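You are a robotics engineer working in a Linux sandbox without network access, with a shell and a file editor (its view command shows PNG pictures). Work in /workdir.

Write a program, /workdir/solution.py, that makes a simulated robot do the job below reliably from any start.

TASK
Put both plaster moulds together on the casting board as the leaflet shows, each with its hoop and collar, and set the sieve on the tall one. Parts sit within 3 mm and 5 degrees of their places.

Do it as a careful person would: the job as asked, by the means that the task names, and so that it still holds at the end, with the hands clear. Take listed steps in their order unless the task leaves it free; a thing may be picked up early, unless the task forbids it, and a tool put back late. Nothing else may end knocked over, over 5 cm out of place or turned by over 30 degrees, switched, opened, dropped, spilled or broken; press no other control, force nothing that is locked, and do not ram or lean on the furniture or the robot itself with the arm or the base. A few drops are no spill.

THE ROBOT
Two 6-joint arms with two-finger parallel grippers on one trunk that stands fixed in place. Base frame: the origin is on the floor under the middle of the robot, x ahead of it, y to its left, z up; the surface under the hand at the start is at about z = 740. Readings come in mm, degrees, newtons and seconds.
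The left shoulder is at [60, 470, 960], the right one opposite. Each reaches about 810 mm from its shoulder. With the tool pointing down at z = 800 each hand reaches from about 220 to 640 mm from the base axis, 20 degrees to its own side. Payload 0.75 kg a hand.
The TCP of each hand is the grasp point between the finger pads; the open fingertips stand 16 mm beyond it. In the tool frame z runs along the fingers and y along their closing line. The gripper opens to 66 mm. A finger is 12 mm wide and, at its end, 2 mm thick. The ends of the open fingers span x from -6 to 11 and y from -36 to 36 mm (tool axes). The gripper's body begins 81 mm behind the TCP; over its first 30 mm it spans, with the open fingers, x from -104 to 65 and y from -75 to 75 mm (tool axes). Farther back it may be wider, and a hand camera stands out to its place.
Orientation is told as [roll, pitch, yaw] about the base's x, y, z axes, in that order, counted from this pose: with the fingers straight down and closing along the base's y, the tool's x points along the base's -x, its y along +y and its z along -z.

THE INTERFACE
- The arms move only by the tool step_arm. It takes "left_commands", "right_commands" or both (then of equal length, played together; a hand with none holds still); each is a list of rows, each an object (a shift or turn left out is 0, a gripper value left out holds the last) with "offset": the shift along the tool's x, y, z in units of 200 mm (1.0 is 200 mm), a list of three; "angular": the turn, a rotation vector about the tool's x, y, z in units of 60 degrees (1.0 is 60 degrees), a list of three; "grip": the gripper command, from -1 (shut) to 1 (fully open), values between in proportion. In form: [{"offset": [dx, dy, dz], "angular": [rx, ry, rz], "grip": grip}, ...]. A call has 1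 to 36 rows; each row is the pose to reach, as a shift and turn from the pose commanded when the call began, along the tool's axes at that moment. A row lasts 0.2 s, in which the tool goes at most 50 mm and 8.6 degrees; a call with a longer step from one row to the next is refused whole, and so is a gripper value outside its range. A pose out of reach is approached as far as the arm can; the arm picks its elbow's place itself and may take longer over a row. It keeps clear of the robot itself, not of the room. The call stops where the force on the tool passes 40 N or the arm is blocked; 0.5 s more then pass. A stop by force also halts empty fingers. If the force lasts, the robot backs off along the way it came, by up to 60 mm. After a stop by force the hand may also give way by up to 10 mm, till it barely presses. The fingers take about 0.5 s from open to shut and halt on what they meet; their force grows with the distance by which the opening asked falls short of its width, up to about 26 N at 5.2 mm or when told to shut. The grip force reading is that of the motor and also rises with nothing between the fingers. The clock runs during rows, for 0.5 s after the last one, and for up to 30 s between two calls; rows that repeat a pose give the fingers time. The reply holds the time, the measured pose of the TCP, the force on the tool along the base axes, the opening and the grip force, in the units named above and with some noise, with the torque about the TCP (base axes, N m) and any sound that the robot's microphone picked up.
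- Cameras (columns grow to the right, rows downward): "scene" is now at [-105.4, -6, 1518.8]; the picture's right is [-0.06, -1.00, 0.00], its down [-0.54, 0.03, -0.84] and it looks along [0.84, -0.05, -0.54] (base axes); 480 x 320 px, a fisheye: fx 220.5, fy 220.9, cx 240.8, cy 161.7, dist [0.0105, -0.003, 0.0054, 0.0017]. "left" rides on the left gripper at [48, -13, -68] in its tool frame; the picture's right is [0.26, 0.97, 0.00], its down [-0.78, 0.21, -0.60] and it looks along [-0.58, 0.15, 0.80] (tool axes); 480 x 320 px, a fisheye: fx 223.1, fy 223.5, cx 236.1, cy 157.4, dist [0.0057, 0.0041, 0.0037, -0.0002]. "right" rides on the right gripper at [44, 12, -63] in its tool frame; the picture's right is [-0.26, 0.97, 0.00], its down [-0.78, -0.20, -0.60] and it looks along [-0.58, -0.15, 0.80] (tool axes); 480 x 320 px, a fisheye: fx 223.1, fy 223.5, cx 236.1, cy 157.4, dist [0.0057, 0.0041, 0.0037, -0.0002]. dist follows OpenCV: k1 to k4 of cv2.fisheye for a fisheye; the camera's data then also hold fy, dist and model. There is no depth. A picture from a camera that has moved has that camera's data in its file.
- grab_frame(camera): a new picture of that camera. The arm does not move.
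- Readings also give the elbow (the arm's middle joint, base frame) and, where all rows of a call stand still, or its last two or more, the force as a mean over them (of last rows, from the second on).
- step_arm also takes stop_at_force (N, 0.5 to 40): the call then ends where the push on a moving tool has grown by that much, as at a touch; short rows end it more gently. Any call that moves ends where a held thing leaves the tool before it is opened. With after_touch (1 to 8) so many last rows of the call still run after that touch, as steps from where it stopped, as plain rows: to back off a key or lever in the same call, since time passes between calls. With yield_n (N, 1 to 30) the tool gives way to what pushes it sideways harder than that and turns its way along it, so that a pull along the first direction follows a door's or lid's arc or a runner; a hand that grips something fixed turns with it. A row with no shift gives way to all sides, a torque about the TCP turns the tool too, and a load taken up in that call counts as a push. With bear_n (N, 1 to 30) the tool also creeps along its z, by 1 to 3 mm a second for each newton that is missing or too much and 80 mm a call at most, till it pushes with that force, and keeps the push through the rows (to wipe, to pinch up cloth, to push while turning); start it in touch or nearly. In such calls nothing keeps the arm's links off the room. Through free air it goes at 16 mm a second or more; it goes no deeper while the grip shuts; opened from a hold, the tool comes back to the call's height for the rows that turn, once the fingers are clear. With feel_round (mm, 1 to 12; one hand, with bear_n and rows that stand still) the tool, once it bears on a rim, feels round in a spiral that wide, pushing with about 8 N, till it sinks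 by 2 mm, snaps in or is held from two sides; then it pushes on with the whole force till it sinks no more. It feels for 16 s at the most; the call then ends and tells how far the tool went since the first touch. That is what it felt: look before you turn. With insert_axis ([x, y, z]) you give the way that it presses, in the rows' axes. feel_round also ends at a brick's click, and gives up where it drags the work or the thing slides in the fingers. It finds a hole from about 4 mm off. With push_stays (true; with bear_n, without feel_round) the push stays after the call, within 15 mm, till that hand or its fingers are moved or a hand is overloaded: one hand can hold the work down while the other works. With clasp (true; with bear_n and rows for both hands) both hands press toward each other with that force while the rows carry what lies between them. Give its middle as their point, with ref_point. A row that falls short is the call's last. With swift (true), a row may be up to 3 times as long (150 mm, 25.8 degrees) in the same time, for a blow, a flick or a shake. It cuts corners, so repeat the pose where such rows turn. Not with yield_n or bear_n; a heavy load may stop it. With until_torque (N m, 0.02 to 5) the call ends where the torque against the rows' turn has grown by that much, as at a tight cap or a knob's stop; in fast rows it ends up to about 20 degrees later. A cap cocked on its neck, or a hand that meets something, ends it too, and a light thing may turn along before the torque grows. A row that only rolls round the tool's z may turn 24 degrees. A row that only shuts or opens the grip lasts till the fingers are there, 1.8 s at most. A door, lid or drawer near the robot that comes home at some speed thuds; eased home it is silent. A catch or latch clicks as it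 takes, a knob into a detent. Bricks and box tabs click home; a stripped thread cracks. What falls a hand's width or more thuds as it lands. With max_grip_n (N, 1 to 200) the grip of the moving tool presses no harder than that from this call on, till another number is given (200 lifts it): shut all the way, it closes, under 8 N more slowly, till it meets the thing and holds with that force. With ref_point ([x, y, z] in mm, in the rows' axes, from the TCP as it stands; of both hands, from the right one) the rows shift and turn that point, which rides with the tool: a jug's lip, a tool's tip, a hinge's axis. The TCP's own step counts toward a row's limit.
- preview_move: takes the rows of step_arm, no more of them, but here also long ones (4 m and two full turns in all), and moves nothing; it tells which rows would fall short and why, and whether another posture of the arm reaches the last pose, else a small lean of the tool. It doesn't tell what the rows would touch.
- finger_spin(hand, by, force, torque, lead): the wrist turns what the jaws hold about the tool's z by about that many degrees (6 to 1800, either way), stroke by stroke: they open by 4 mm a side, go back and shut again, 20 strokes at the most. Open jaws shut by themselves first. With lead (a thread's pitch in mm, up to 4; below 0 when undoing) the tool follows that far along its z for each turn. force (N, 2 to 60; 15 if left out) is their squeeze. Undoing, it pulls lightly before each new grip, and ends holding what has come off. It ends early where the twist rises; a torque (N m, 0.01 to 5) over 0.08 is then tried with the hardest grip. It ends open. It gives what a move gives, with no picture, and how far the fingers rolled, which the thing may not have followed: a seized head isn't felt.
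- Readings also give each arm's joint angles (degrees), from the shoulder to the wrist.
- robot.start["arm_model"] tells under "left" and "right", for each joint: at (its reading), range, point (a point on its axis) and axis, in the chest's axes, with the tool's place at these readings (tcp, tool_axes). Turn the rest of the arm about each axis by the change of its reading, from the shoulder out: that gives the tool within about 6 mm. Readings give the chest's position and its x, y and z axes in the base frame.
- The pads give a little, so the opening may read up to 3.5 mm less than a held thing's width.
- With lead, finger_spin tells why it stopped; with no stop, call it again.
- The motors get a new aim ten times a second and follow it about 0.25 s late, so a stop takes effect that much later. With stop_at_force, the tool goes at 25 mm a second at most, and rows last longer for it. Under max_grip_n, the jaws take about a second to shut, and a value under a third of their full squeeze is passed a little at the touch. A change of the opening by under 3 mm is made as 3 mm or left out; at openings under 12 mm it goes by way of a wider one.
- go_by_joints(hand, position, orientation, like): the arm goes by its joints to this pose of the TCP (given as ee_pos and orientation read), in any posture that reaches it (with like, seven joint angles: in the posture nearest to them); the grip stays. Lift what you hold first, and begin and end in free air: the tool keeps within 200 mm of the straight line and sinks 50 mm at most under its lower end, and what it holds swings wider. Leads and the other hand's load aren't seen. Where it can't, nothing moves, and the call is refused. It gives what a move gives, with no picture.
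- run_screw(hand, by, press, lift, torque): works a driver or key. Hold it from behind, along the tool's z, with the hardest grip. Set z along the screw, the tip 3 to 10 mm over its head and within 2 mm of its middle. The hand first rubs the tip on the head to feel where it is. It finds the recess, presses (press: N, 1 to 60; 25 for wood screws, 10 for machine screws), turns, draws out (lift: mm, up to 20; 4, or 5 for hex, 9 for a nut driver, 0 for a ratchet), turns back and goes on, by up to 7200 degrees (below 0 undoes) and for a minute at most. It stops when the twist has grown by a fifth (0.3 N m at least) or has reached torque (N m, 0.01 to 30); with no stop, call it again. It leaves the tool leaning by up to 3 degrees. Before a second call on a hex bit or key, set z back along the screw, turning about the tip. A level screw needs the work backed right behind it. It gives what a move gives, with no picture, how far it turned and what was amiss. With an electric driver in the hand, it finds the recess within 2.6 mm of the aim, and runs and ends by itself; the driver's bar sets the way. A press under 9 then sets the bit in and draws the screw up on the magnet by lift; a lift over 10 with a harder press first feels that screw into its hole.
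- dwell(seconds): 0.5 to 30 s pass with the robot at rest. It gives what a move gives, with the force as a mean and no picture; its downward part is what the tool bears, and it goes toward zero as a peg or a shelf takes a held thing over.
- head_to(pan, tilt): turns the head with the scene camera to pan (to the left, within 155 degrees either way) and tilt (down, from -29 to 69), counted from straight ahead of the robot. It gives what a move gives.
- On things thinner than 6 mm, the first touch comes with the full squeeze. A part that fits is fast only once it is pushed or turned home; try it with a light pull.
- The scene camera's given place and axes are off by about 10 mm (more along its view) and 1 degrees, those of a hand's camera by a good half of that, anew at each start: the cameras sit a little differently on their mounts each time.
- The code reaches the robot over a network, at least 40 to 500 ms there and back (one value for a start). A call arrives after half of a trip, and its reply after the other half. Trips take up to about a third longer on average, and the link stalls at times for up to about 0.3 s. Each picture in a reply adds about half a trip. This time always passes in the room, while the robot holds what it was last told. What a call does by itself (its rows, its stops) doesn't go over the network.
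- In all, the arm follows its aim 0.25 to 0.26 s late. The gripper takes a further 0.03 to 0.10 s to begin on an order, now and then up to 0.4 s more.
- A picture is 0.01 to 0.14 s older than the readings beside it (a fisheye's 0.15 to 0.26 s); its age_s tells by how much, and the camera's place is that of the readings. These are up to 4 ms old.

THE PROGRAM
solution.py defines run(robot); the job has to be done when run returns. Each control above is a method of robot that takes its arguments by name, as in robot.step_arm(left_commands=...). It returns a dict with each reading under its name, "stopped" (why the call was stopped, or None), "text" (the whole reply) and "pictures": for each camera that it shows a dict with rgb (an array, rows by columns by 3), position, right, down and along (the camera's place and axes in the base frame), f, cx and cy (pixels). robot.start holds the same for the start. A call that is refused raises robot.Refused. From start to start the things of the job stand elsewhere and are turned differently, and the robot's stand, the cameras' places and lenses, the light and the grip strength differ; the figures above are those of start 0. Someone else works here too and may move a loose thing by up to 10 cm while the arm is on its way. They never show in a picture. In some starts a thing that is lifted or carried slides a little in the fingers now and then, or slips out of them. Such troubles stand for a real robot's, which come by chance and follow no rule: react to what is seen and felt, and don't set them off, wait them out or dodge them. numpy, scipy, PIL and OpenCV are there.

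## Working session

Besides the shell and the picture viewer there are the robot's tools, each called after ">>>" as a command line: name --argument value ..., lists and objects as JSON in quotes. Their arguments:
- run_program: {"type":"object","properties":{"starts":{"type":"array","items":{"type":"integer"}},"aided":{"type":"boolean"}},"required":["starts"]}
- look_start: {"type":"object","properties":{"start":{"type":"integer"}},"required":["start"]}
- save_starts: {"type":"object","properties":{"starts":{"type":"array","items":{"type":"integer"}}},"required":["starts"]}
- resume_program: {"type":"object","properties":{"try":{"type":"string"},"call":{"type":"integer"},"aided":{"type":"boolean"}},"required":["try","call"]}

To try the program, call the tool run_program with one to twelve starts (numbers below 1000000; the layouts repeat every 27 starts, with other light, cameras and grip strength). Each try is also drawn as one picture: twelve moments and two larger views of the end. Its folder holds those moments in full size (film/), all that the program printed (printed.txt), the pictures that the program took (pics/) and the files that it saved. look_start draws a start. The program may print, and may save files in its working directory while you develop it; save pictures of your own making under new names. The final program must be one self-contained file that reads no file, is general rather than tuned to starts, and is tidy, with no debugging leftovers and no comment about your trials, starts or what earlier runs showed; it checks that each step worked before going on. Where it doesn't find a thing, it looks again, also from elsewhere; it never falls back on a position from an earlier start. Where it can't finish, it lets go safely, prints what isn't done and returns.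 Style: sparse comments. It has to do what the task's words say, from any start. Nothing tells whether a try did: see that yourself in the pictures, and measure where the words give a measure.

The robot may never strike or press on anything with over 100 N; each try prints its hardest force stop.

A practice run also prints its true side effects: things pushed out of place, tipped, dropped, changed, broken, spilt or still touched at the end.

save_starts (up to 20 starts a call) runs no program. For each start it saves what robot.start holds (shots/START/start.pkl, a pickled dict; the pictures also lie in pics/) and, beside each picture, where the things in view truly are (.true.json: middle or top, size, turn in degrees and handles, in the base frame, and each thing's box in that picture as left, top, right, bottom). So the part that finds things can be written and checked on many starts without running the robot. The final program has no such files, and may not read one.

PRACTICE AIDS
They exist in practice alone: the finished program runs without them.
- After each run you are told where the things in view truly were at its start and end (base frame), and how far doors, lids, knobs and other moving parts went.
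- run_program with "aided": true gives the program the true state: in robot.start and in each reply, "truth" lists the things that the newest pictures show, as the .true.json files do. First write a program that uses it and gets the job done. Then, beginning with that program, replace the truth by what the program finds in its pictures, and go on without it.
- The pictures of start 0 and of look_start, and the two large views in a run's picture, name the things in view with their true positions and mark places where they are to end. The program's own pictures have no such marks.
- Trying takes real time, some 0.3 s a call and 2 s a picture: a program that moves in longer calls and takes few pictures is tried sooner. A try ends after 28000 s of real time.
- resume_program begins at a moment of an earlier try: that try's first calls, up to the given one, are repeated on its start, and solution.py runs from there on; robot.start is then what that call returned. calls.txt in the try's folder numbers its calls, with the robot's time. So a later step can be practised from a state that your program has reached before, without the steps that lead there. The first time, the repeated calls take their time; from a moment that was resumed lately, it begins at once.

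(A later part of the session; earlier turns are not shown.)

```bash
cd /workdir; ls -la . dev runs | head -120
```

```text
.:
total 52
drwxr-xr-x  8 agent agent  4096 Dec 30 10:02 .
drwxr-xr-x 22 root  root   4096 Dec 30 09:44 ..
drwxr-xr-x  2 agent agent  4096 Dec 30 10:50 dev
drwxr-xr-x  2 agent agent  4096 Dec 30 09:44 pics
drwxr-xr-x 19 agent agent  4096 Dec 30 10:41 runs
drwxr-xr-x 32 agent agent  4096 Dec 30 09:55 shots
-rw-r--r--  1 agent agent 19313 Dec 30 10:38 solution.py
drwxr-xr-x  3 agent agent  4096 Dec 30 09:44 start0
drwxr-xr-x  2 agent agent  4096 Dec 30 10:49 tmp

dev:
total 200
drwxr-xr-x 2 agent agent  4096 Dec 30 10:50 .
drwxr-xr-x 8 agent agent  4096 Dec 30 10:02 ..
-rw-r--r-- 1 agent agent  3042 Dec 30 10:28 a_geom.py
-rw-r--r-- 1 agent agent  2353 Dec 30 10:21 arm0.py
-rw-r--r-- 1 agent agent  5381 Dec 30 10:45 b_shape.py
-rw-r--r-- 1 agent agent  4638 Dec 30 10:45 b_shape_old.py
-rw-r--r-- 1 agent agent 10255 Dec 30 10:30 ba_off.py
-rw-r--r-- 1 agent agent  3012 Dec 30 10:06 base0.py
-rw-r--r-- 1 agent agent  4693 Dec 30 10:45 c_par.py
-rw-r--r-- 1 agent agent  5905 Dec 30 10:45 d_view.py
-rw-r--r-- 1 agent agent  8568 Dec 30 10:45 e_world.py
-rw-r--r-- 1 agent agent   845 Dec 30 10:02 ex1.py
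-rw-r--r-- 1 agent agent  2108 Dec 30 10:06 ex2.py
-rw-r--r-- 1 agent agent  1088 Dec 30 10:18 ex3.py
-rw-r--r-- 1 agent agent  1851 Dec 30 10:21 ex4.py
-rw-r--r-- 1 agent agent  1592 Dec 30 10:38 ex5.py
-rw-r--r-- 1 agent agent  2899 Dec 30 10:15 fitshape.py
-rw-r--r-- 1 agent agent  1386 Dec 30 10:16 kin0.py
-rw-r--r-- 1 agent agent  3149 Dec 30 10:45 off.py
-rw-r--r-- 1 agent agent  4406 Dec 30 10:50 off2.py
-rw-r--r-- 1 agent agent  1756 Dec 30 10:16 par.json
-rw-r--r-- 1 agent agent  3248 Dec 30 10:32 par2.json
-rw-r--r-- 1 agent agent  3636 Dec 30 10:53 par3.json
-rw-r--r-- 1 agent agent  4412 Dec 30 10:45 parts_par.py
-rw-r--r-- 1 agent agent  3995 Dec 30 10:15 shapes0.py
-rw-r--r-- 1 agent agent   706 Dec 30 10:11 sheet.py
-rw-r--r-- 1 agent agent   506 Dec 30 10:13 t1.py
-rw-r--r-- 1 agent agent  1296 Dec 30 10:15 t2.py
-rw-r--r-- 1 agent agent  1665 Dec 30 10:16 t3.py
-rw-r--r-- 1 agent agent   922 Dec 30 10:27 t4.py
-rw-r--r-- 1 agent agent   681 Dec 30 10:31 t5.py
-rw-r--r-- 1 agent agent   862 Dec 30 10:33 t6.py
-rw-r--r-- 1 agent agent   349 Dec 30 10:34 t7.py
-rw-r--r-- 1 agent agent  1398 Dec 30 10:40 t8.py
-rw-r--r-- 1 agent agent   458 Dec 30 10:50 t9.py
-rw-r--r-- 1 agent agent  1412 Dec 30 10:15 truecam.py
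-rw-r--r-- 1 agent agent 11025 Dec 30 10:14 vis0.py

runs:
total 76
drwxr-xr-x 19 agent agent 4096 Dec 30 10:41 .
drwxr-xr-x  8 agent agent 4096 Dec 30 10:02 ..
drwxr-xr-x  3 agent agent 4096 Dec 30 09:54 002_start1
drwxr-xr-x  4 agent agent 4096 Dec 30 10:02 004_start0
drwxr-xr-x  4 agent agent 4096 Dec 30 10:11 005_start0
drwxr-xr-x  4 agent agent 4096 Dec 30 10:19 006_start0
drwxr-xr-x  4 agent agent 4096 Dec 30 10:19 006_start1
drwxr-xr-x  4 agent agent 4096 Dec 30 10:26 007_start0
drwxr-xr-x  4 agent agent 4096 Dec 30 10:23 007_start10
drwxr-xr-x  4 agent agent 4096 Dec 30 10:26 007_start3
drwxr-xr-x  4 agent agent 4096 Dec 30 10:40 008_start0
drwxr-xr-x  4 agent agent 4096 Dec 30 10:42 009_start109
drwxr-xr-x  4 agent agent 4096 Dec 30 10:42 009_start110
drwxr-xr-x  4 agent agent 4096 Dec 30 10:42 009_start112
drwxr-xr-x  4 agent agent 4096 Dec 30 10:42 009_start113
drwxr-xr-x  4 agent agent 4096 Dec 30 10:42 009_start116
drwxr-xr-x  4 agent agent 4096 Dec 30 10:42 009_start118
drwxr-xr-x  4 agent agent 4096 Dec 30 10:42 009_start127
drwxr-xr-x  4 agent agent 4096 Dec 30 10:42 009_start128
```

```bash
cd /workdir/dev; cat a_geom.py b_shape.py c_par.py
```

```text
import time

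import cv2
import numpy as np
from scipy.spatial.transform import Rotation

TABLE = 740.0
SIDES = ('left', 'right')


# ---------------------------------------------------------------- geometry

def unit(v):
    return v / np.maximum(np.linalg.norm(v, axis=-1, keepdims=True), 1e-9)


def pose(R=None, p=(0, 0, 0)):
    T = np.eye(4)
    if R is not None:
        T[:3, :3] = R
    T[:3, 3] = p
    return T


def shift(x, y, z):
    return pose(None, (x, y, z))


def turn(axis, deg):
    i, j = {'x': (1, 2), 'y': (2, 0), 'z': (0, 1)}[axis]
    c, s = np.cos(np.radians(deg)), np.sin(np.radians(deg))
    T = np.eye(4)
    T[i, i], T[i, j], T[j, i], T[j, j] = c, -s, s, c
    return T


def planar(x, y, z, yaw):
    return shift(x, y, z) @ turn('z', yaw)


def inv(T):
    return pose(T[:3, :3].T, -T[:3, :3].T @ T[:3, 3])


def apply(T, P):
    return np.asarray(P) @ T[:3, :3].T + T[:3, 3]


def twist(x):
    return pose(cv2.Rodrigues(np.radians(np.array(x[3:6], float)))[0], x[:3])


def untwist(T):
    return np.r_[T[:3, 3], Rotation.from_matrix(T[:3, :3]).as_rotvec(degrees=True)]


def adjoint(T):
    """Takes a small twist in T's axes (mm, degrees) to the base's (mm, radians)."""
    R, A = T[:3, :3], np.zeros((6, 6))
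    A[:3, :3] = R
    A[3:, 3:] = np.radians(R)
    A[:3, 3:] = np.cross(T[:3, 3], A[3:, 3:].T).T
    return A


def yaw_of(T):
    return np.degrees(np.arctan2(T[1, 0] - T[0, 1], T[0, 0] + T[1, 1]))


def tilt_of(T):
    return np.degrees(np.arccos(np.clip(T[2, 2], -1, 1)))


def wrap(angle, period=360):
    return (angle + period / 2) % period - period / 2


# -------------------------------------------------------------- kinematics

SHOULDER = {'left': np.array([60.0, 470, 960]), 'right': np.array([60.0, -470, 960])}
UPPER, FORE, HAND = 305.8, 300.0, 199.7
DOWN = turn('y', 180)


def joint_frames(side, q):
    frames, T = [], shift(*SHOULDER[side])
    for axis, angle, length in zip('zyyzyz', q, (0, 0, UPPER, FORE, 0, 0)):
        T = T @ shift(0, 0, length) @ turn(axis, angle)
        frames.append(T)
    return frames


def forward(side, q):
    return joint_frames(side, q)[-1] @ shift(0, 0, HAND)


def inverse(side, T):
    """Elbow-up joint angles; NaN where the wrist can't get there."""
    w = T[:3, 3] - T[:3, 2] * HAND - SHOULDER[side]
    d = np.linalg.norm(w)
    if not 50 < d < UPPER + FORE:
        return np.full(6, np.nan)
    base = np.degrees(np.arctan2(w[1], w[0]))
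    lift = np.degrees(np.arccos(w[2] / d) - np.arccos((UPPER**2 + d * d - FORE**2) / (2 * UPPER * d)))
    bend = 180 - np.degrees(np.arccos((UPPER**2 + FORE**2 - d * d) / (2 * UPPER * FORE)))
    M = (turn('z', base) @ turn('y', lift + bend)).T @ T
    wrist = np.degrees([np.arctan2(M[1, 2], M[0, 2]), np.arccos(np.clip(M[2, 2], -1, 1)), np.arctan2(M[2, 1], -M[2, 0])])
    return np.r_[base, lift, bend, wrist]


def read_pose(reply, side):
    R = Rotation.from_euler('xyz', reply[side + '_orientation'], degrees=True).as_matrix()
    return pose(R @ DOWN[:3, :3], reply[side + '_ee_pos'])
from a_geom import *


# ------------------------------------------------------------------ shapes

def along(a, b, pitch):
    n = max(int(np.linalg.norm(np.subtract(b, a)) / pitch + .5), 1)
    return a + (np.arange(n)[:, None] + .5) / n * np.subtract(b, a)


class Shape:
    """A profile (r, z, and 0 where the corner shows no edge) turned through +-span about z, with
    boxes (two corners and a fillet), which a bore may pass through, and further lines."""

    def __init__(self, profile=(), span=180, boxes=(), bore=0, lines=(), pitch=3.0):
        self.profile = np.array([(*p, 1)[:3] for p in profile], float).reshape(-1, 3)
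        self.boxes = np.array(boxes, float).reshape(-1, 7)
        self.span, self.bore, self.pitch = np.radians(span), bore, pitch
        corners, lines, sharp, rounded, walls = self.profile[:, :2], list(lines), [], [], []
        for r, z in corners[self.profile[:, 2] > 0]:
            for a in along([-self.span], [self.span], pitch / r)[:, 0]:
                sharp.append([r * np.cos(a), r * np.sin(a), z, -np.sin(a), np.cos(a), 0])
        for a in (-self.span, self.span) if span < 180 else ():
            cut = np.c_[np.outer(corners[:, 0], [np.cos(a), np.sin(a)]), corners[:, 1]]
            lines += zip(np.roll(cut, 1, 0), cut)
        for a, b in lines:
            sharp += [[*p, *unit(np.subtract(b, a))] for p in along(a, b, pitch)]
        for box in self.boxes:
            middle, half = (box[:3] + box[3:6]) / 2, (box[3:6] - box[:3]) / 2 - box[6]
            for i, j, k in np.ndindex(2, 2, 3):
                way, one, two = np.roll(np.eye(3), k, 0) * [[1], [2 * i - 1], [2 * j - 1]]
                ends = middle + half * (one + two + [-way, way])
                rounded += [[*p, *way, *one, *two, box[6]] for p in along(*ends, pitch)]
        for a, b in zip(np.roll(corners, 1, 0), corners):
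            if b[1] > a[1] and not (bore and a[0] > .7 * bore):
                walls += [[*p, *(b - a)] for p in along(a, b, pitch)]
        self.sharp, self.rounded, self.walls = (np.reshape(a, (-1, n)) for a, n in ((sharp, 6), (rounded, 13), (walls, 4)))
        self.points = np.vstack([self.sharp[:, :3], self.rounded[:, :3]])
        self.low, self.high = self.points.min(0), self.points.max(0)
        self.middle = (self.low + self.high) / 2
        self.radius = np.linalg.norm(self.points - self.middle, axis=1).max() + 2
        section = np.zeros((480, 400), np.uint8)
        if len(corners):
            outline = np.where(corners * [1, 0] + [0, 1] > .01, corners, -2)
            cv2.fillPoly(section, [np.round((outline + [0, 2]) * 64).astype(np.int32)], 1, shift=4)
        self.section = cv2.erode(section, np.ones((5, 5), np.uint8)) > 0
        grid = np.stack(np.meshgrid(*[np.arange(a + 1.5, b, 3.0) for a, b in zip(self.low, self.high)]), -1).reshape(-1, 3)
        self.solid = np.random.default_rng(0).permutation(grid[self.inside(grid)])

    def edges(self, eye):
        """Edge points, their directions, and which of them show as edges from eye."""
        P, D, shown = [self.sharp[:, :3]], [self.sharp[:, 3:]], [np.ones(len(self.sharp), bool)]
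        core, way, one, two, fillet = np.split(self.rounded, [3, 6, 9, 12], 1)
        a, b = (((eye - core) * face).sum(1, keepdims=True) for face in (one, two))
        P.append(core + fillet * unit(np.where(a * b < 0, abs(b) * one + abs(a) * two, one + two)))
        D.append(way)
        shown.append(((a * b < 0) | (a > 0) & (fillet < 1.5))[:, 0])
        r, z, dr, dz = self.walls.T
        c = (dz * r + dr * (eye[2] - z)) / (dz * np.hypot(eye[0], eye[1]) + 1e-9)
        for sign in (-1, 1):
            a = wrap(np.arctan2(eye[1], eye[0]) + sign * np.arccos(np.clip(c, -1, 1)), 2 * np.pi)
            P.append(np.c_[r * np.cos(a), r * np.sin(a), z])
            D.append(unit(np.c_[dr * np.cos(a), dr * np.sin(a), dz]))
            shown.append((abs(c) < 1) & (abs(a) <= self.span))
        return np.vstack(P), np.vstack(D), np.concatenate(shown)

    def inside(self, X):
        x, y, z = X[..., 0], X[..., 1], X[..., 2]
        r = np.sqrt(x * x + y * y)
        hit = np.zeros(r.shape, bool)
        for box in self.boxes:
            low, high = box[:3] + .35 + .3 * box[6], box[3:6] - .35 - .3 * box[6]
            hit |= (x > low[0]) & (x < high[0]) & (y > low[1]) & (y < high[1]) & (z > low[2]) & (z < high[2])
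        hit &= r >= self.bore
        if len(self.profile):
            turned = self.section[np.clip(z * 4 + 8.5, 0, 479).astype(int), np.clip(r * 4 + .5, 0, 399).astype(int)]
            if self.span < 3:
                turned &= x * np.sin(self.span) - abs(y) * np.cos(self.span) > .35
            hit |= turned
        return hit

    def hides(self, P, eye):
        """Which of the points lie behind this shape as seen from eye (both in its own axes)."""
        ray, length = unit(eye - P), np.linalg.norm(eye - P, axis=1)
        ends = (np.stack([self.low - 2, self.high + 2])[:, None] - P) / np.where(abs(ray) < 1e-6, 1e-6, ray)
        enter, leave = np.maximum(ends.min(0).max(1), .9), np.minimum(ends.max(0).min(1), length)
        hidden, k = np.zeros(len(P), bool), np.flatnonzero(enter < leave)
        t = enter[k, None] + (leave - enter)[k, None] * np.linspace(0, 1, 30) ** 1.5
        hidden[k] = self.inside((P[k, None] + ray[k, None] * t[..., None]).astype(np.float32)).any(1)
        return hidden
from b_shape import *
import json,os
def foot(p, ribs):
    a, b, H, zs, zf, rb, cb, hb, rr, cr, hr = [p[k] for k in 'a b H zs zf rb cb hb rr cr hr'.split()]
    prof = [(0, 0, 0), (rr+cr+.6, 0, 0), (rr+cr+.6, zs, 0), (rr+cr, zs), (rr, zs-hr), (rr, zf), (rb, zf), (rb, H-hb), (rb-cb, H), (0, H, 0)]
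    L = [apply(turn('z',an),[(rb+3, y, z),(rr-2, y, z)]) for an in ribs for y, z in ((-p['rw'], zf), (p['rw'], zf))]
    return Shape(prof, boxes=[(-a, -b, p['z0'], a, b, zs,0)], bore=rr+cr, lines=L)
def quarter(p):
    prof = [(p['rb'], p['z0']), (p['R'], p['z0']), (p['R'], p['zs']), (p['r'], p['zs']), (p['r'], p['zc'], 0), (p['rt'], p['H']), (p['rc']+p['cc'], p['H']), (p['rc'], p['H']-p['hc']), (p['rc'], p['zb']), (p['rn'], p['zb']), (p['rm'], p['zn'],0),(p['rm2'],80,0)]
    prof += [(p['r%d' % i], z, 0) for i, z in enumerate((72, 62, 53, 43, 34, 26))] + [(p['rb'], p['zk'])]
    return Shape(prof, span=45, pitch=2.5)
def half(p):
    prof = [(p['rb'], p['z0']), (p['R'], p['z0']), (p['R'], p['zs']), (p['r'], p['zs']), (p['r'], p['zc'], 0), (p['rt'], p['H']), (p['rc']+p['cc'], p['H']), (p['rc'], p['H']-p['hc']), (p['rc'], p['zb']), (p['rn'], p['zb'])]
    prof += [(p['r%d' % i], z, 0) for i, z in enumerate((45, 36, 29, 24))] + [(p['rk'], p['zk']),(p['rb'], p['zk'])]
    return Shape(prof, span=90, pitch=2.5)
def hoop(p):
    prof = [(p['ri'], 0), (p['ro'], 0), (p['ro'], p['H']), (p['ri'], p['H'])]
    return Shape(prof, boxes=[(p['ro']-1, -p['w'], p['z0'], p['L'], p['w'], p['z1'],p['f']), (-p['L'], -p['w'], p['z0'], 1-p['ro'], p['w'], p['z1'],p['f'])])
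def collar(p):
    prof = [(p['ri'], 0), (p['rs'], 0), (p['rs'], p['zs'], 0), (p['R'], p['zs']), (p['R'], p['H']-p['hR']), (p['R']-p['cR'], p['H']), (p['rc']+p['cc'], p['H']), (p['rc'], p['H']-p['hc']), (p['rc'], p['zb']), (p['rj'], p['zb'])]
    return Shape(prof)
def sieve(p):
    prof = [(0, 0, 0), (p['rs'], 0), (p['rs'], p['zs'], 0), (p['R'], p['zs']), (p['R'], p['H']), (p['ri'], p['H']), (p['ri'], p['zb']), (p['rm'], p['zb']), (p['rm'], p['zm'],0), (0, p['zm'], 0)]
    return Shape(prof)
def board(p):
    B=[(-p['a'],-p['b'],0,p['a'],p['b'],p['H'],p['f'])]; w=p['w']
    for c,dx,dy,lx,ly in ((p['yv'],p['v'],p['v'],p['lv'],p['lv']),(p['ye'],p['ex'],p['ey'],p['lx'],p['ly'])):
        for s in (-1,1):
            B+=[(s*dx-w,c-ly,p['z0'],s*dx+w,c+ly,p['z1'],p['g']),(-lx,c+s*dy-w,p['z0'],lx,c+s*dy+w,p['z1'],p['g'])]
    return Shape(boxes=B,pitch=4)
def fingers(p):
    L=[]
    for s in (-1,1):
        a=np.array([p['x0'],s*p['y0'],p['z']]); b=np.array([p['x1'],s*p['y1'],p['z']])
        L+=[(a,b),(a,(p['x2'],s*p['y2'],-30)),(b,(p['x3'],s*p['y3'],-20))]
    return Shape(lines=L,pitch=1.5)
PAR = json.load(open('/workdir/dev/par2.json'))
PAR['board']=dict(a=80,b=155,H=15,f=1,w=4,z0=14,z1=21,g=2,yv=71,ye=-81,v=64.5,lv=41.5,ex=48.5,ey=57.5,lx=30,ly=36.4)
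PAR['quarter']['rm2']=15.5; PAR['half']['rk']=11
for k in ('rhoop','bhoop'): PAR[k].update(f=1.,w=6,z1=15.5)
PAR['vcollar'].update(H=30,hR=2,cR=2,rc=23.4,cc=2.1,hc=3,zb=23,rs=24.8)
PAR['fingers']=dict(x0=-3.5,y0=33.3,x1=6.5,y1=35,z=15.5,x2=-20,y2=36,x3=14.5,y3=51)
if os.path.exists('/workdir/dev/par3.json'):
    for k,v in json.load(open('/workdir/dev/par3.json')).items(): PAR[k].update({a:b for a,b in v.items() if a in PAR[k]})
BUILD = dict(board=board,fingers=fingers,vfoot=lambda p: foot(p, (45, 135, 225, 315)), efoot=lambda p: foot(p, (0, 180)), quarter=quarter, half=half, rhoop=hoop, bhoop=hoop, vcollar=collar, ecollar=collar, sieve=sieve)
SHAPES={k:BUILD[k](PAR[k]) for k in PAR}
KIND = {'vase mould foot': 'vfoot', 'vase mould quarter': 'quarter', 'red hoop': 'rhoop', 'vase mould collar': 'vcollar', 'yellow slip sieve': 'sieve', 'egg cup mould foot': 'efoot', 'egg cup mould half': 'half', 'blue hoop': 'bhoop', 'egg cup mould collar': 'ecollar'}
def true_pose(t):
    k = KIND[t['name']]; c = t['centre']; z = t['foot_top_z'][0]
    if k == 'quarter': return planar(c[0], c[1], z, t['yaw']-90) @ planar(-29.7, 0, 0, 0)
    if k == 'half': return planar(c[0], c[1], z, t['yaw']-90) @ planar(-18, 0, 0, 0)
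    return planar(c[0], c[1], z, t['yaw'])

# z, then the x and y (from the pad) that a finger spans there
FINGER = np.array([(16, -4.5, 7, 0, 2), (0, -9.5, 10, 1, 9.5), (-20, -16.5, 14.5, 2, 18), (-40, -24, 20, 3, 25),
                   (-55, -28, 30, 4, 28), (-75, -22, 22, 4, 28)])


def finger_ring(z, width, sign):
    x0, x1, y0, y1 = (np.interp(-z, -FINGER[:, 0], column) for column in FINGER.T[1:])
    corners = np.array([(x, sign * (width / 2 + y), z) for x, y in ((x0, y0), (x1, y0), (x1, y1), (x0, y1))])
    return np.vstack([np.linspace(a, b, 4, endpoint=False) for a, b in zip(corners, np.roll(corners, 1, 0))])
```

```bash
cd /workdir/dev; cat d_view.py e_world.py
```

```text
from c_par import *


# ---------------------------------------------------------------- pictures

def camera_pose(picture):
    axes = np.array([picture['right'], picture['down'], picture['along']]).T
    return pose(Rotation.from_matrix(axes).as_matrix(), picture['position'])


class View:
    """One fisheye picture. A hand's has the arm's joint readings, and its own small error in them."""

    def __init__(self, name, picture, mount=None, width=None):
        self.name, self.width = name, width
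        self.rgb = picture['rgb'].astype(np.float32)
        self.focus = np.array([picture['f'], picture['fy']])
        self.centre = np.array([picture['cx'], picture['cy']])
        self.dist = np.r_[np.array(picture['dist'])[::-1], 1]
        self.size = np.array(self.rgb.shape[1::-1])
        self.mount, self.play = camera_pose(picture), np.zeros(6)
        if name in SIDES:
            self.joints, self.mount = inverse(name, self.mount @ inv(mount)), mount
        self.mask_fingers(None)
        self.oriented = None

    def project(self, X):
        rho = np.maximum(np.hypot(X[..., 0], X[..., 1]), 1e-9)
        theta = np.arctan2(rho, X[..., 2])
        return X[..., :2] * (theta * np.polyval(self.dist, theta * theta) / rho)[..., None] * self.focus + self.centre

    def pixels(self, uv):
        return np.clip(uv[..., 1] + .5, 0, self.size[1] - 1).astype(int), np.clip(uv[..., 0] + .5, 0, self.size[0] - 1).astype(int)

    def mask_fingers(self, tool):
        """Sets which pixels count; tool is the hand's pose in the camera's axes."""
        clear = np.zeros(self.size[::-1], np.uint8)
        cv2.circle(clear, tuple(self.centre.astype(int).tolist()), int(1.05 * self.focus[0]), 1, -1)
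        for sign in (-1, 1) if tool is not None else ():
            rings = [self.project(apply(tool, finger_ring(z, self.width, sign))) for z in np.arange(16, -76, -6.5)]
            for pair in zip(rings, rings[1:]):
                cv2.fillConvexPoly(clear, cv2.convexHull(np.vstack(pair).astype(np.int32)), 0)
        self.clear = cv2.erode(clear, np.ones((7, 7), np.uint8), borderValue=0) > 0

    def edge_maps(self):
        """Edge strength for each of 12 directions."""
        if self.oriented is None:
            smooth = cv2.GaussianBlur(self.rgb, (0, 0), 1.0)
            gx, gy = cv2.Sobel(smooth, -1, 1, 0) / 8, cv2.Sobel(smooth, -1, 0, 1) / 8
            a, b, c = (gx * gx).sum(2), (gx * gy).sum(2), (gy * gy).sum(2)
            angle, strength = .5 * np.arctan2(2 * b, a - c), np.sqrt(a + c)
            strength /= strength + 15
            self.oriented = np.stack([255 * strength * np.cos(angle - k * np.pi / 12) ** 8 for k in range(12)]).astype(np.uint8)
        return self.oriented

    def outline(self, shape, T, others=(), masked=True):
        """The visible edge points of a shape at T (camera axes): own coordinates, pixels, normals, spacing."""
        eye = inv(T)[:3, 3]
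        P, D, shown = shape.edges(eye)
        index = np.flatnonzero(shown)
        if masked:
            index = index[self.clear[self.pixels(self.project(apply(T, P[index])))]]
        for other, U in [(shape, T), *others]:
            middle = apply(U, other.middle)
            if (np.linalg.norm(np.cross(unit(apply(T, P[index])), middle), axis=1) < other.radius).any():
                A = inv(U) @ T
                index = index[~other.hides(apply(A, P[index]), apply(A, eye))]
        uv = self.project(apply(T, P[index]))
        step = (self.project(apply(T, P[index] + .1 * D[index])) - uv) * 10 * shape.pitch
        return P[index], uv, unit(step[:, ::-1] * [1, -1]), np.linalg.norm(step, axis=1), index

    def nearest_edges(self, uv, normals, reach):
        """Offset along each normal to the best edge within reach, and its strength."""
        s, profile = np.arange(-reach - 1, reach + 1.01, .5), 0
        for k in (-1, 0, 1):
            at = (uv[:, None] + s[:, None] * normals[:, None] + k * normals[:, None, ::-1] * [-1, 1]).astype(np.float32)
            profile = profile + cv2.remap(self.rgb, at[..., 0], at[..., 1], cv2.INTER_CUBIC, borderMode=cv2.BORDER_REPLICATE) / 3
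        slope, s = np.linalg.norm(profile[:, 2:] - profile[:, :-2], axis=-1), s[1:-1]
        peak = (slope[:, 1:-1] >= slope[:, :-2]) & (slope[:, 1:-1] > slope[:, 2:])
        score = np.sqrt(slope[:, 1:-1]) * peak * np.exp(-.5 * (s[1:-1] / (.6 * reach)) ** 2)
        best = score.argmax(1) + 1
        a, b, c = (slope[np.arange(len(uv)), best + k] for k in (-1, 0, 1))
        return s[best] + .5 * np.clip(.5 * (a - c) / np.minimum(a - 2 * b + c, -1e-6), -1, 1), b * peak.any(1)


class Match:
    """A shape's edge points paired with the edges found beside them in a view."""

    def __init__(self, view, shape, T, reach, others=(), masked=True):
        self.view = view
        self.points, uv, self.normals, spacing, self.index = view.outline(shape, T, others, masked)
        offsets, strength = view.nearest_edges(uv, self.normals, reach) if len(uv) else np.zeros((2, 0))
        self.spots = uv + offsets[:, None] * self.normals
        share, sure = np.minimum(spacing / 3, 1), np.clip((strength - 5) / 30, 0, 1)
        self.weights = share * sure / (1 + (offsets / (.3 * reach)) ** 2) ** 1.5 * 2 / max(1, reach / 2) ** 2
        self.seen = share.sum()
        self.agreed = (share * np.sqrt(sure) * np.exp(-.5 * (offsets / .7) ** 2)).sum()
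        self.offsets, self.strength = offsets, strength

    def misfit(self, C, W):
        """Residuals in pixels with the camera at C and the shape at W, and their slopes for a twist of the shape."""
        X = apply(W, self.points)
        local = apply(inv(C), X)
        uv = self.view.project(local)
        slopes = np.stack([((self.view.project(local + .01 * e) - uv) * self.normals).sum(1) * 100 for e in C[:3, :3]], 1)
        return ((uv - self.spots) * self.normals).sum(1), np.c_[slopes, np.cross(X, slopes)]
from d_view import *


# ---------------------------------------------------------- the world model

# Spreads (mm, degrees) of an arm's joint offsets, its camera's mount and its base.
ARM_SPREAD = [1.2, 1, 1, 3, 3, 3, 5, 5, 14, .6, .6, .6, 4, 3, 1.5]
HEAD_SPREAD = [.01] * 6 + [10, 10, 22, 1, 1, 1] + [.01] * 3
PLAY = .08
STANDING = (6, 6, .3, .15, .15, 6)
FINE = (4, 3, 2, 2)
WIDE = (7, 6, 5, 4, 3, 2, 2)


class Thing:
    def __init__(self, world, kind, slot):
        self.world, self.kind, self.shape, self.slot = world, kind, SHAPES[kind], slot
        self.known, self.holder = False, None

    def put(self, T, spread, holder=None):
        """Starts its estimate anew; T is in the base's axes, or in those of the hand that holds it."""
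        self.known, self.holder = True, holder
        self.anchor = np.eye(4) if holder else shift(*apply(T, self.shape.middle))
        self.rest = inv(self.anchor) @ T
        self.world.restart(self.slot, spread)

    @property
    def pose(self):
        return self.anchor @ twist(self.world.state[self.slot]) @ self.rest


class World:
    """One Gaussian estimate of the arms' and cameras' errors and of the things' poses, fed by edges in pictures."""

    def __init__(self, kinds):
        self.slots = {name: 15 * i + np.arange(15) for i, name in enumerate((*SIDES, 'scene'))}
        self.things = [Thing(self, kind, 45 + 6 * i + np.arange(6)) for i, kind in enumerate(kinds)]
        spread = np.r_[ARM_SPREAD, ARM_SPREAD, HEAD_SPREAD, np.ones(6 * len(kinds))]
        self.state, self.mean, self.cov = np.zeros(len(spread)), np.zeros(len(spread)), np.diag(spread ** 2)
        self.posterior = self.cov

    def restart(self, slot, spread):
        self.state[slot] = self.mean[slot] = self.cov[slot] = self.cov[:, slot] = 0
        self.cov[slot, slot] = np.square(spread)

    def tool(self, side, joints):
        errors = self.state[self.slots[side]]
        return shift(*errors[12:]) @ forward(side, joints + errors[:6])

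    def joints_for(self, side, T):
        errors = self.state[self.slots[side]]
        return inverse(side, shift(*-errors[12:]) @ T) - errors[:6]

    def hand(self, view):
        return self.tool(view.name, view.joints + view.play) if view.name in SIDES else np.eye(4)

    def camera(self, view):
        return self.hand(view) @ view.mount @ twist(self.state[self.slots[view.name][6:12]])

    def camera_slopes(self, view):
        slopes = np.c_[np.zeros((6, 6)), adjoint(self.camera(view)), np.eye(6, 3)]
        if view.name in SIDES:
            errors = self.state[self.slots[view.name]]
            for i, F in enumerate(joint_frames(view.name, view.joints + view.play + errors[:6])):
                slopes[:, i] = adjoint(shift(*errors[12:]) @ F)[:, 5 if i in (0, 3, 5) else 4]
        return slopes

    def place(self, thing, view):
        return self.hand(view) @ thing.pose if thing.holder else thing.pose

    def mask(self, view):
        if view.name in SIDES:
            view.mask_fingers(inv(self.camera(view)) @ self.hand(view))

    def blockers(self, view, but=None):
        back = inv(self.camera(view))
        return [(t.shape, back @ self.place(t, view)) for t in self.things
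                if t.known and t is not but and t.holder in (None, view.name) and t.kind != 'fingers']

    def match(self, view, thing, reach, W=None):
        T = inv(self.camera(view)) @ (self.place(thing, view) if W is None else W)
        if thing.kind == 'fingers':
            return Match(view, thing.shape, T, reach, masked=False)
        return Match(view, thing.shape, T, reach, self.blockers(view, thing))

    def adjust(self, sightings, reaches=FINE, seeming=None):
        """Fits the estimate to sightings {view: things}. seeming {(view, thing): pose} tells where to
        pair edges first, for things that the estimate puts too far off."""
        prior, n = np.linalg.inv(self.cov), len(self.state)
        for k, reach in enumerate(reaches):
            first = seeming if seeming and k == 0 else {}
            matches = {view: [(t, self.match(view, t, reach, first.get((view, t)))) for t in things]
                       for view, things in sightings.items()}
            for _ in range(3 if first else 1):
                H, g, plays = prior.copy(), prior @ (self.state - self.mean), []
                for view in matches:
                    A, b = self.normal_equations(view, matches[view])
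                    K = np.linalg.inv(A[n:, n:] + np.eye(6) / PLAY ** 2)
                    pull = b[n:] + view.play / PLAY ** 2
                    H += A[:n, :n] - A[:n, n:] @ K @ A[n:, :n]
                    g += b[:n] - A[:n, n:] @ K @ pull
                    plays.append((view, K @ pull, K @ A[n:, :n]))
                self.posterior = np.linalg.inv(H)
                step = -self.posterior @ g
                self.state += step
                for view, own, coupled in plays:
                    view.play = view.play - own - coupled @ step

    def normal_equations(self, view, matches):
        n, C, slopes = len(self.state), self.camera(view), self.camera_slopes(view)
        A, b = np.zeros((n + 6, n + 6)), np.zeros(n + 6)
        for thing, match in matches:
            if match.seen < 8:
                continue
            residuals, rows = match.misfit(C, self.place(thing, view))
            camera = -rows @ slopes
            if thing.holder:
                camera[:, :6] = camera[:, 12:] = 0
            pivot = self.hand(view) if thing.holder else thing.anchor
            J = np.c_[camera, rows @ adjoint(pivot @ shift(*self.state[thing.slot[:3]])), camera[:, :6]]
            columns = np.r_[self.slots[view.name], thing.slot, n + np.arange(6)]
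            A[np.ix_(columns, columns)] += J.T @ (J * match.weights[:, None])
            b[columns] += J.T @ (match.weights * residuals)
        return A, b

    def commit(self):
        self.mean, self.cov = self.state.copy(), (self.posterior + self.posterior.T) / 2

    def revert(self):
        self.state = self.mean.copy()

    def refine(self, views, thing, W, spread, reaches=WIDE, pivot=None):
        """Fits one thing alone, the cameras staying as they are. Gives its pose and how well its edges agree."""
        pivot = shift(*apply(W, thing.shape.middle)) if pivot is None else pivot
        rest, x, stiffness = inv(pivot) @ W, np.zeros(6), np.diag(1 / np.square(spread, dtype=float))
        for reach in reaches:
            H, g = stiffness.copy(), stiffness @ x
            matches = [self.match(view, thing, reach, W) for view in views]
            for match in matches:
                residuals, rows = match.misfit(self.camera(match.view), W)
                J = rows @ adjoint(pivot @ shift(*x[:3]))
                H += J.T @ (J * match.weights[:, None])
                g += J.T @ (match.weights * residuals)
            x -= np.linalg.solve(H, g)
            W = pivot @ twist(x) @ rest
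        return W, sum(m.agreed for m in matches) / (sum(m.seen for m in matches) + 8)

    def edge_scores(self, views, thing, W, offsets):
        """How much edge lies under the thing's outline, for the pose W shifted by each of the offsets."""
        total, count = np.zeros(len(offsets)), np.full(len(offsets), 8.0)
        fingers = thing.kind == 'fingers'
        for view in views:
            back = inv(self.camera(view))
            P, _, normals, spacing, _ = view.outline(thing.shape, back @ W, () if fingers else self.blockers(view, thing), False)
            some = slice(None, None, 1 + len(P) // 150)
            direction = np.round(np.arctan2(normals[some, 1], normals[some, 0]) * 12 / np.pi).astype(int) % 12
            rows, columns = view.pixels(view.project(apply(back @ W, P[some]) + (offsets @ back[:3, :3].T)[:, None]))
            share = np.minimum(spacing[some] / 3, 1) * some.step * (view.clear[rows, columns] | fingers)
            total += (view.edge_maps()[direction, rows, columns] * share).sum(1) / 255
            count += share.sum(1)
        return total / count

    def search(self, views, thing, poses, offsets):
        scores = np.array([self.edge_scores(views, thing, W, offsets) for W in poses])
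        i, j = np.unravel_index(scores.argmax(), scores.shape)
        return shift(*offsets[j]) @ poses[i]


def lattice(*axes):
    """All points within +-reach at the given pitch, for (reach, pitch) on each axis."""
    ticks = [pitch * np.arange(-(reach // pitch), reach // pitch + 1) for reach, pitch in axes]
    return np.stack(np.meshgrid(*ticks, indexing='ij'), -1).reshape(-1, len(axes)).astype(float)
```

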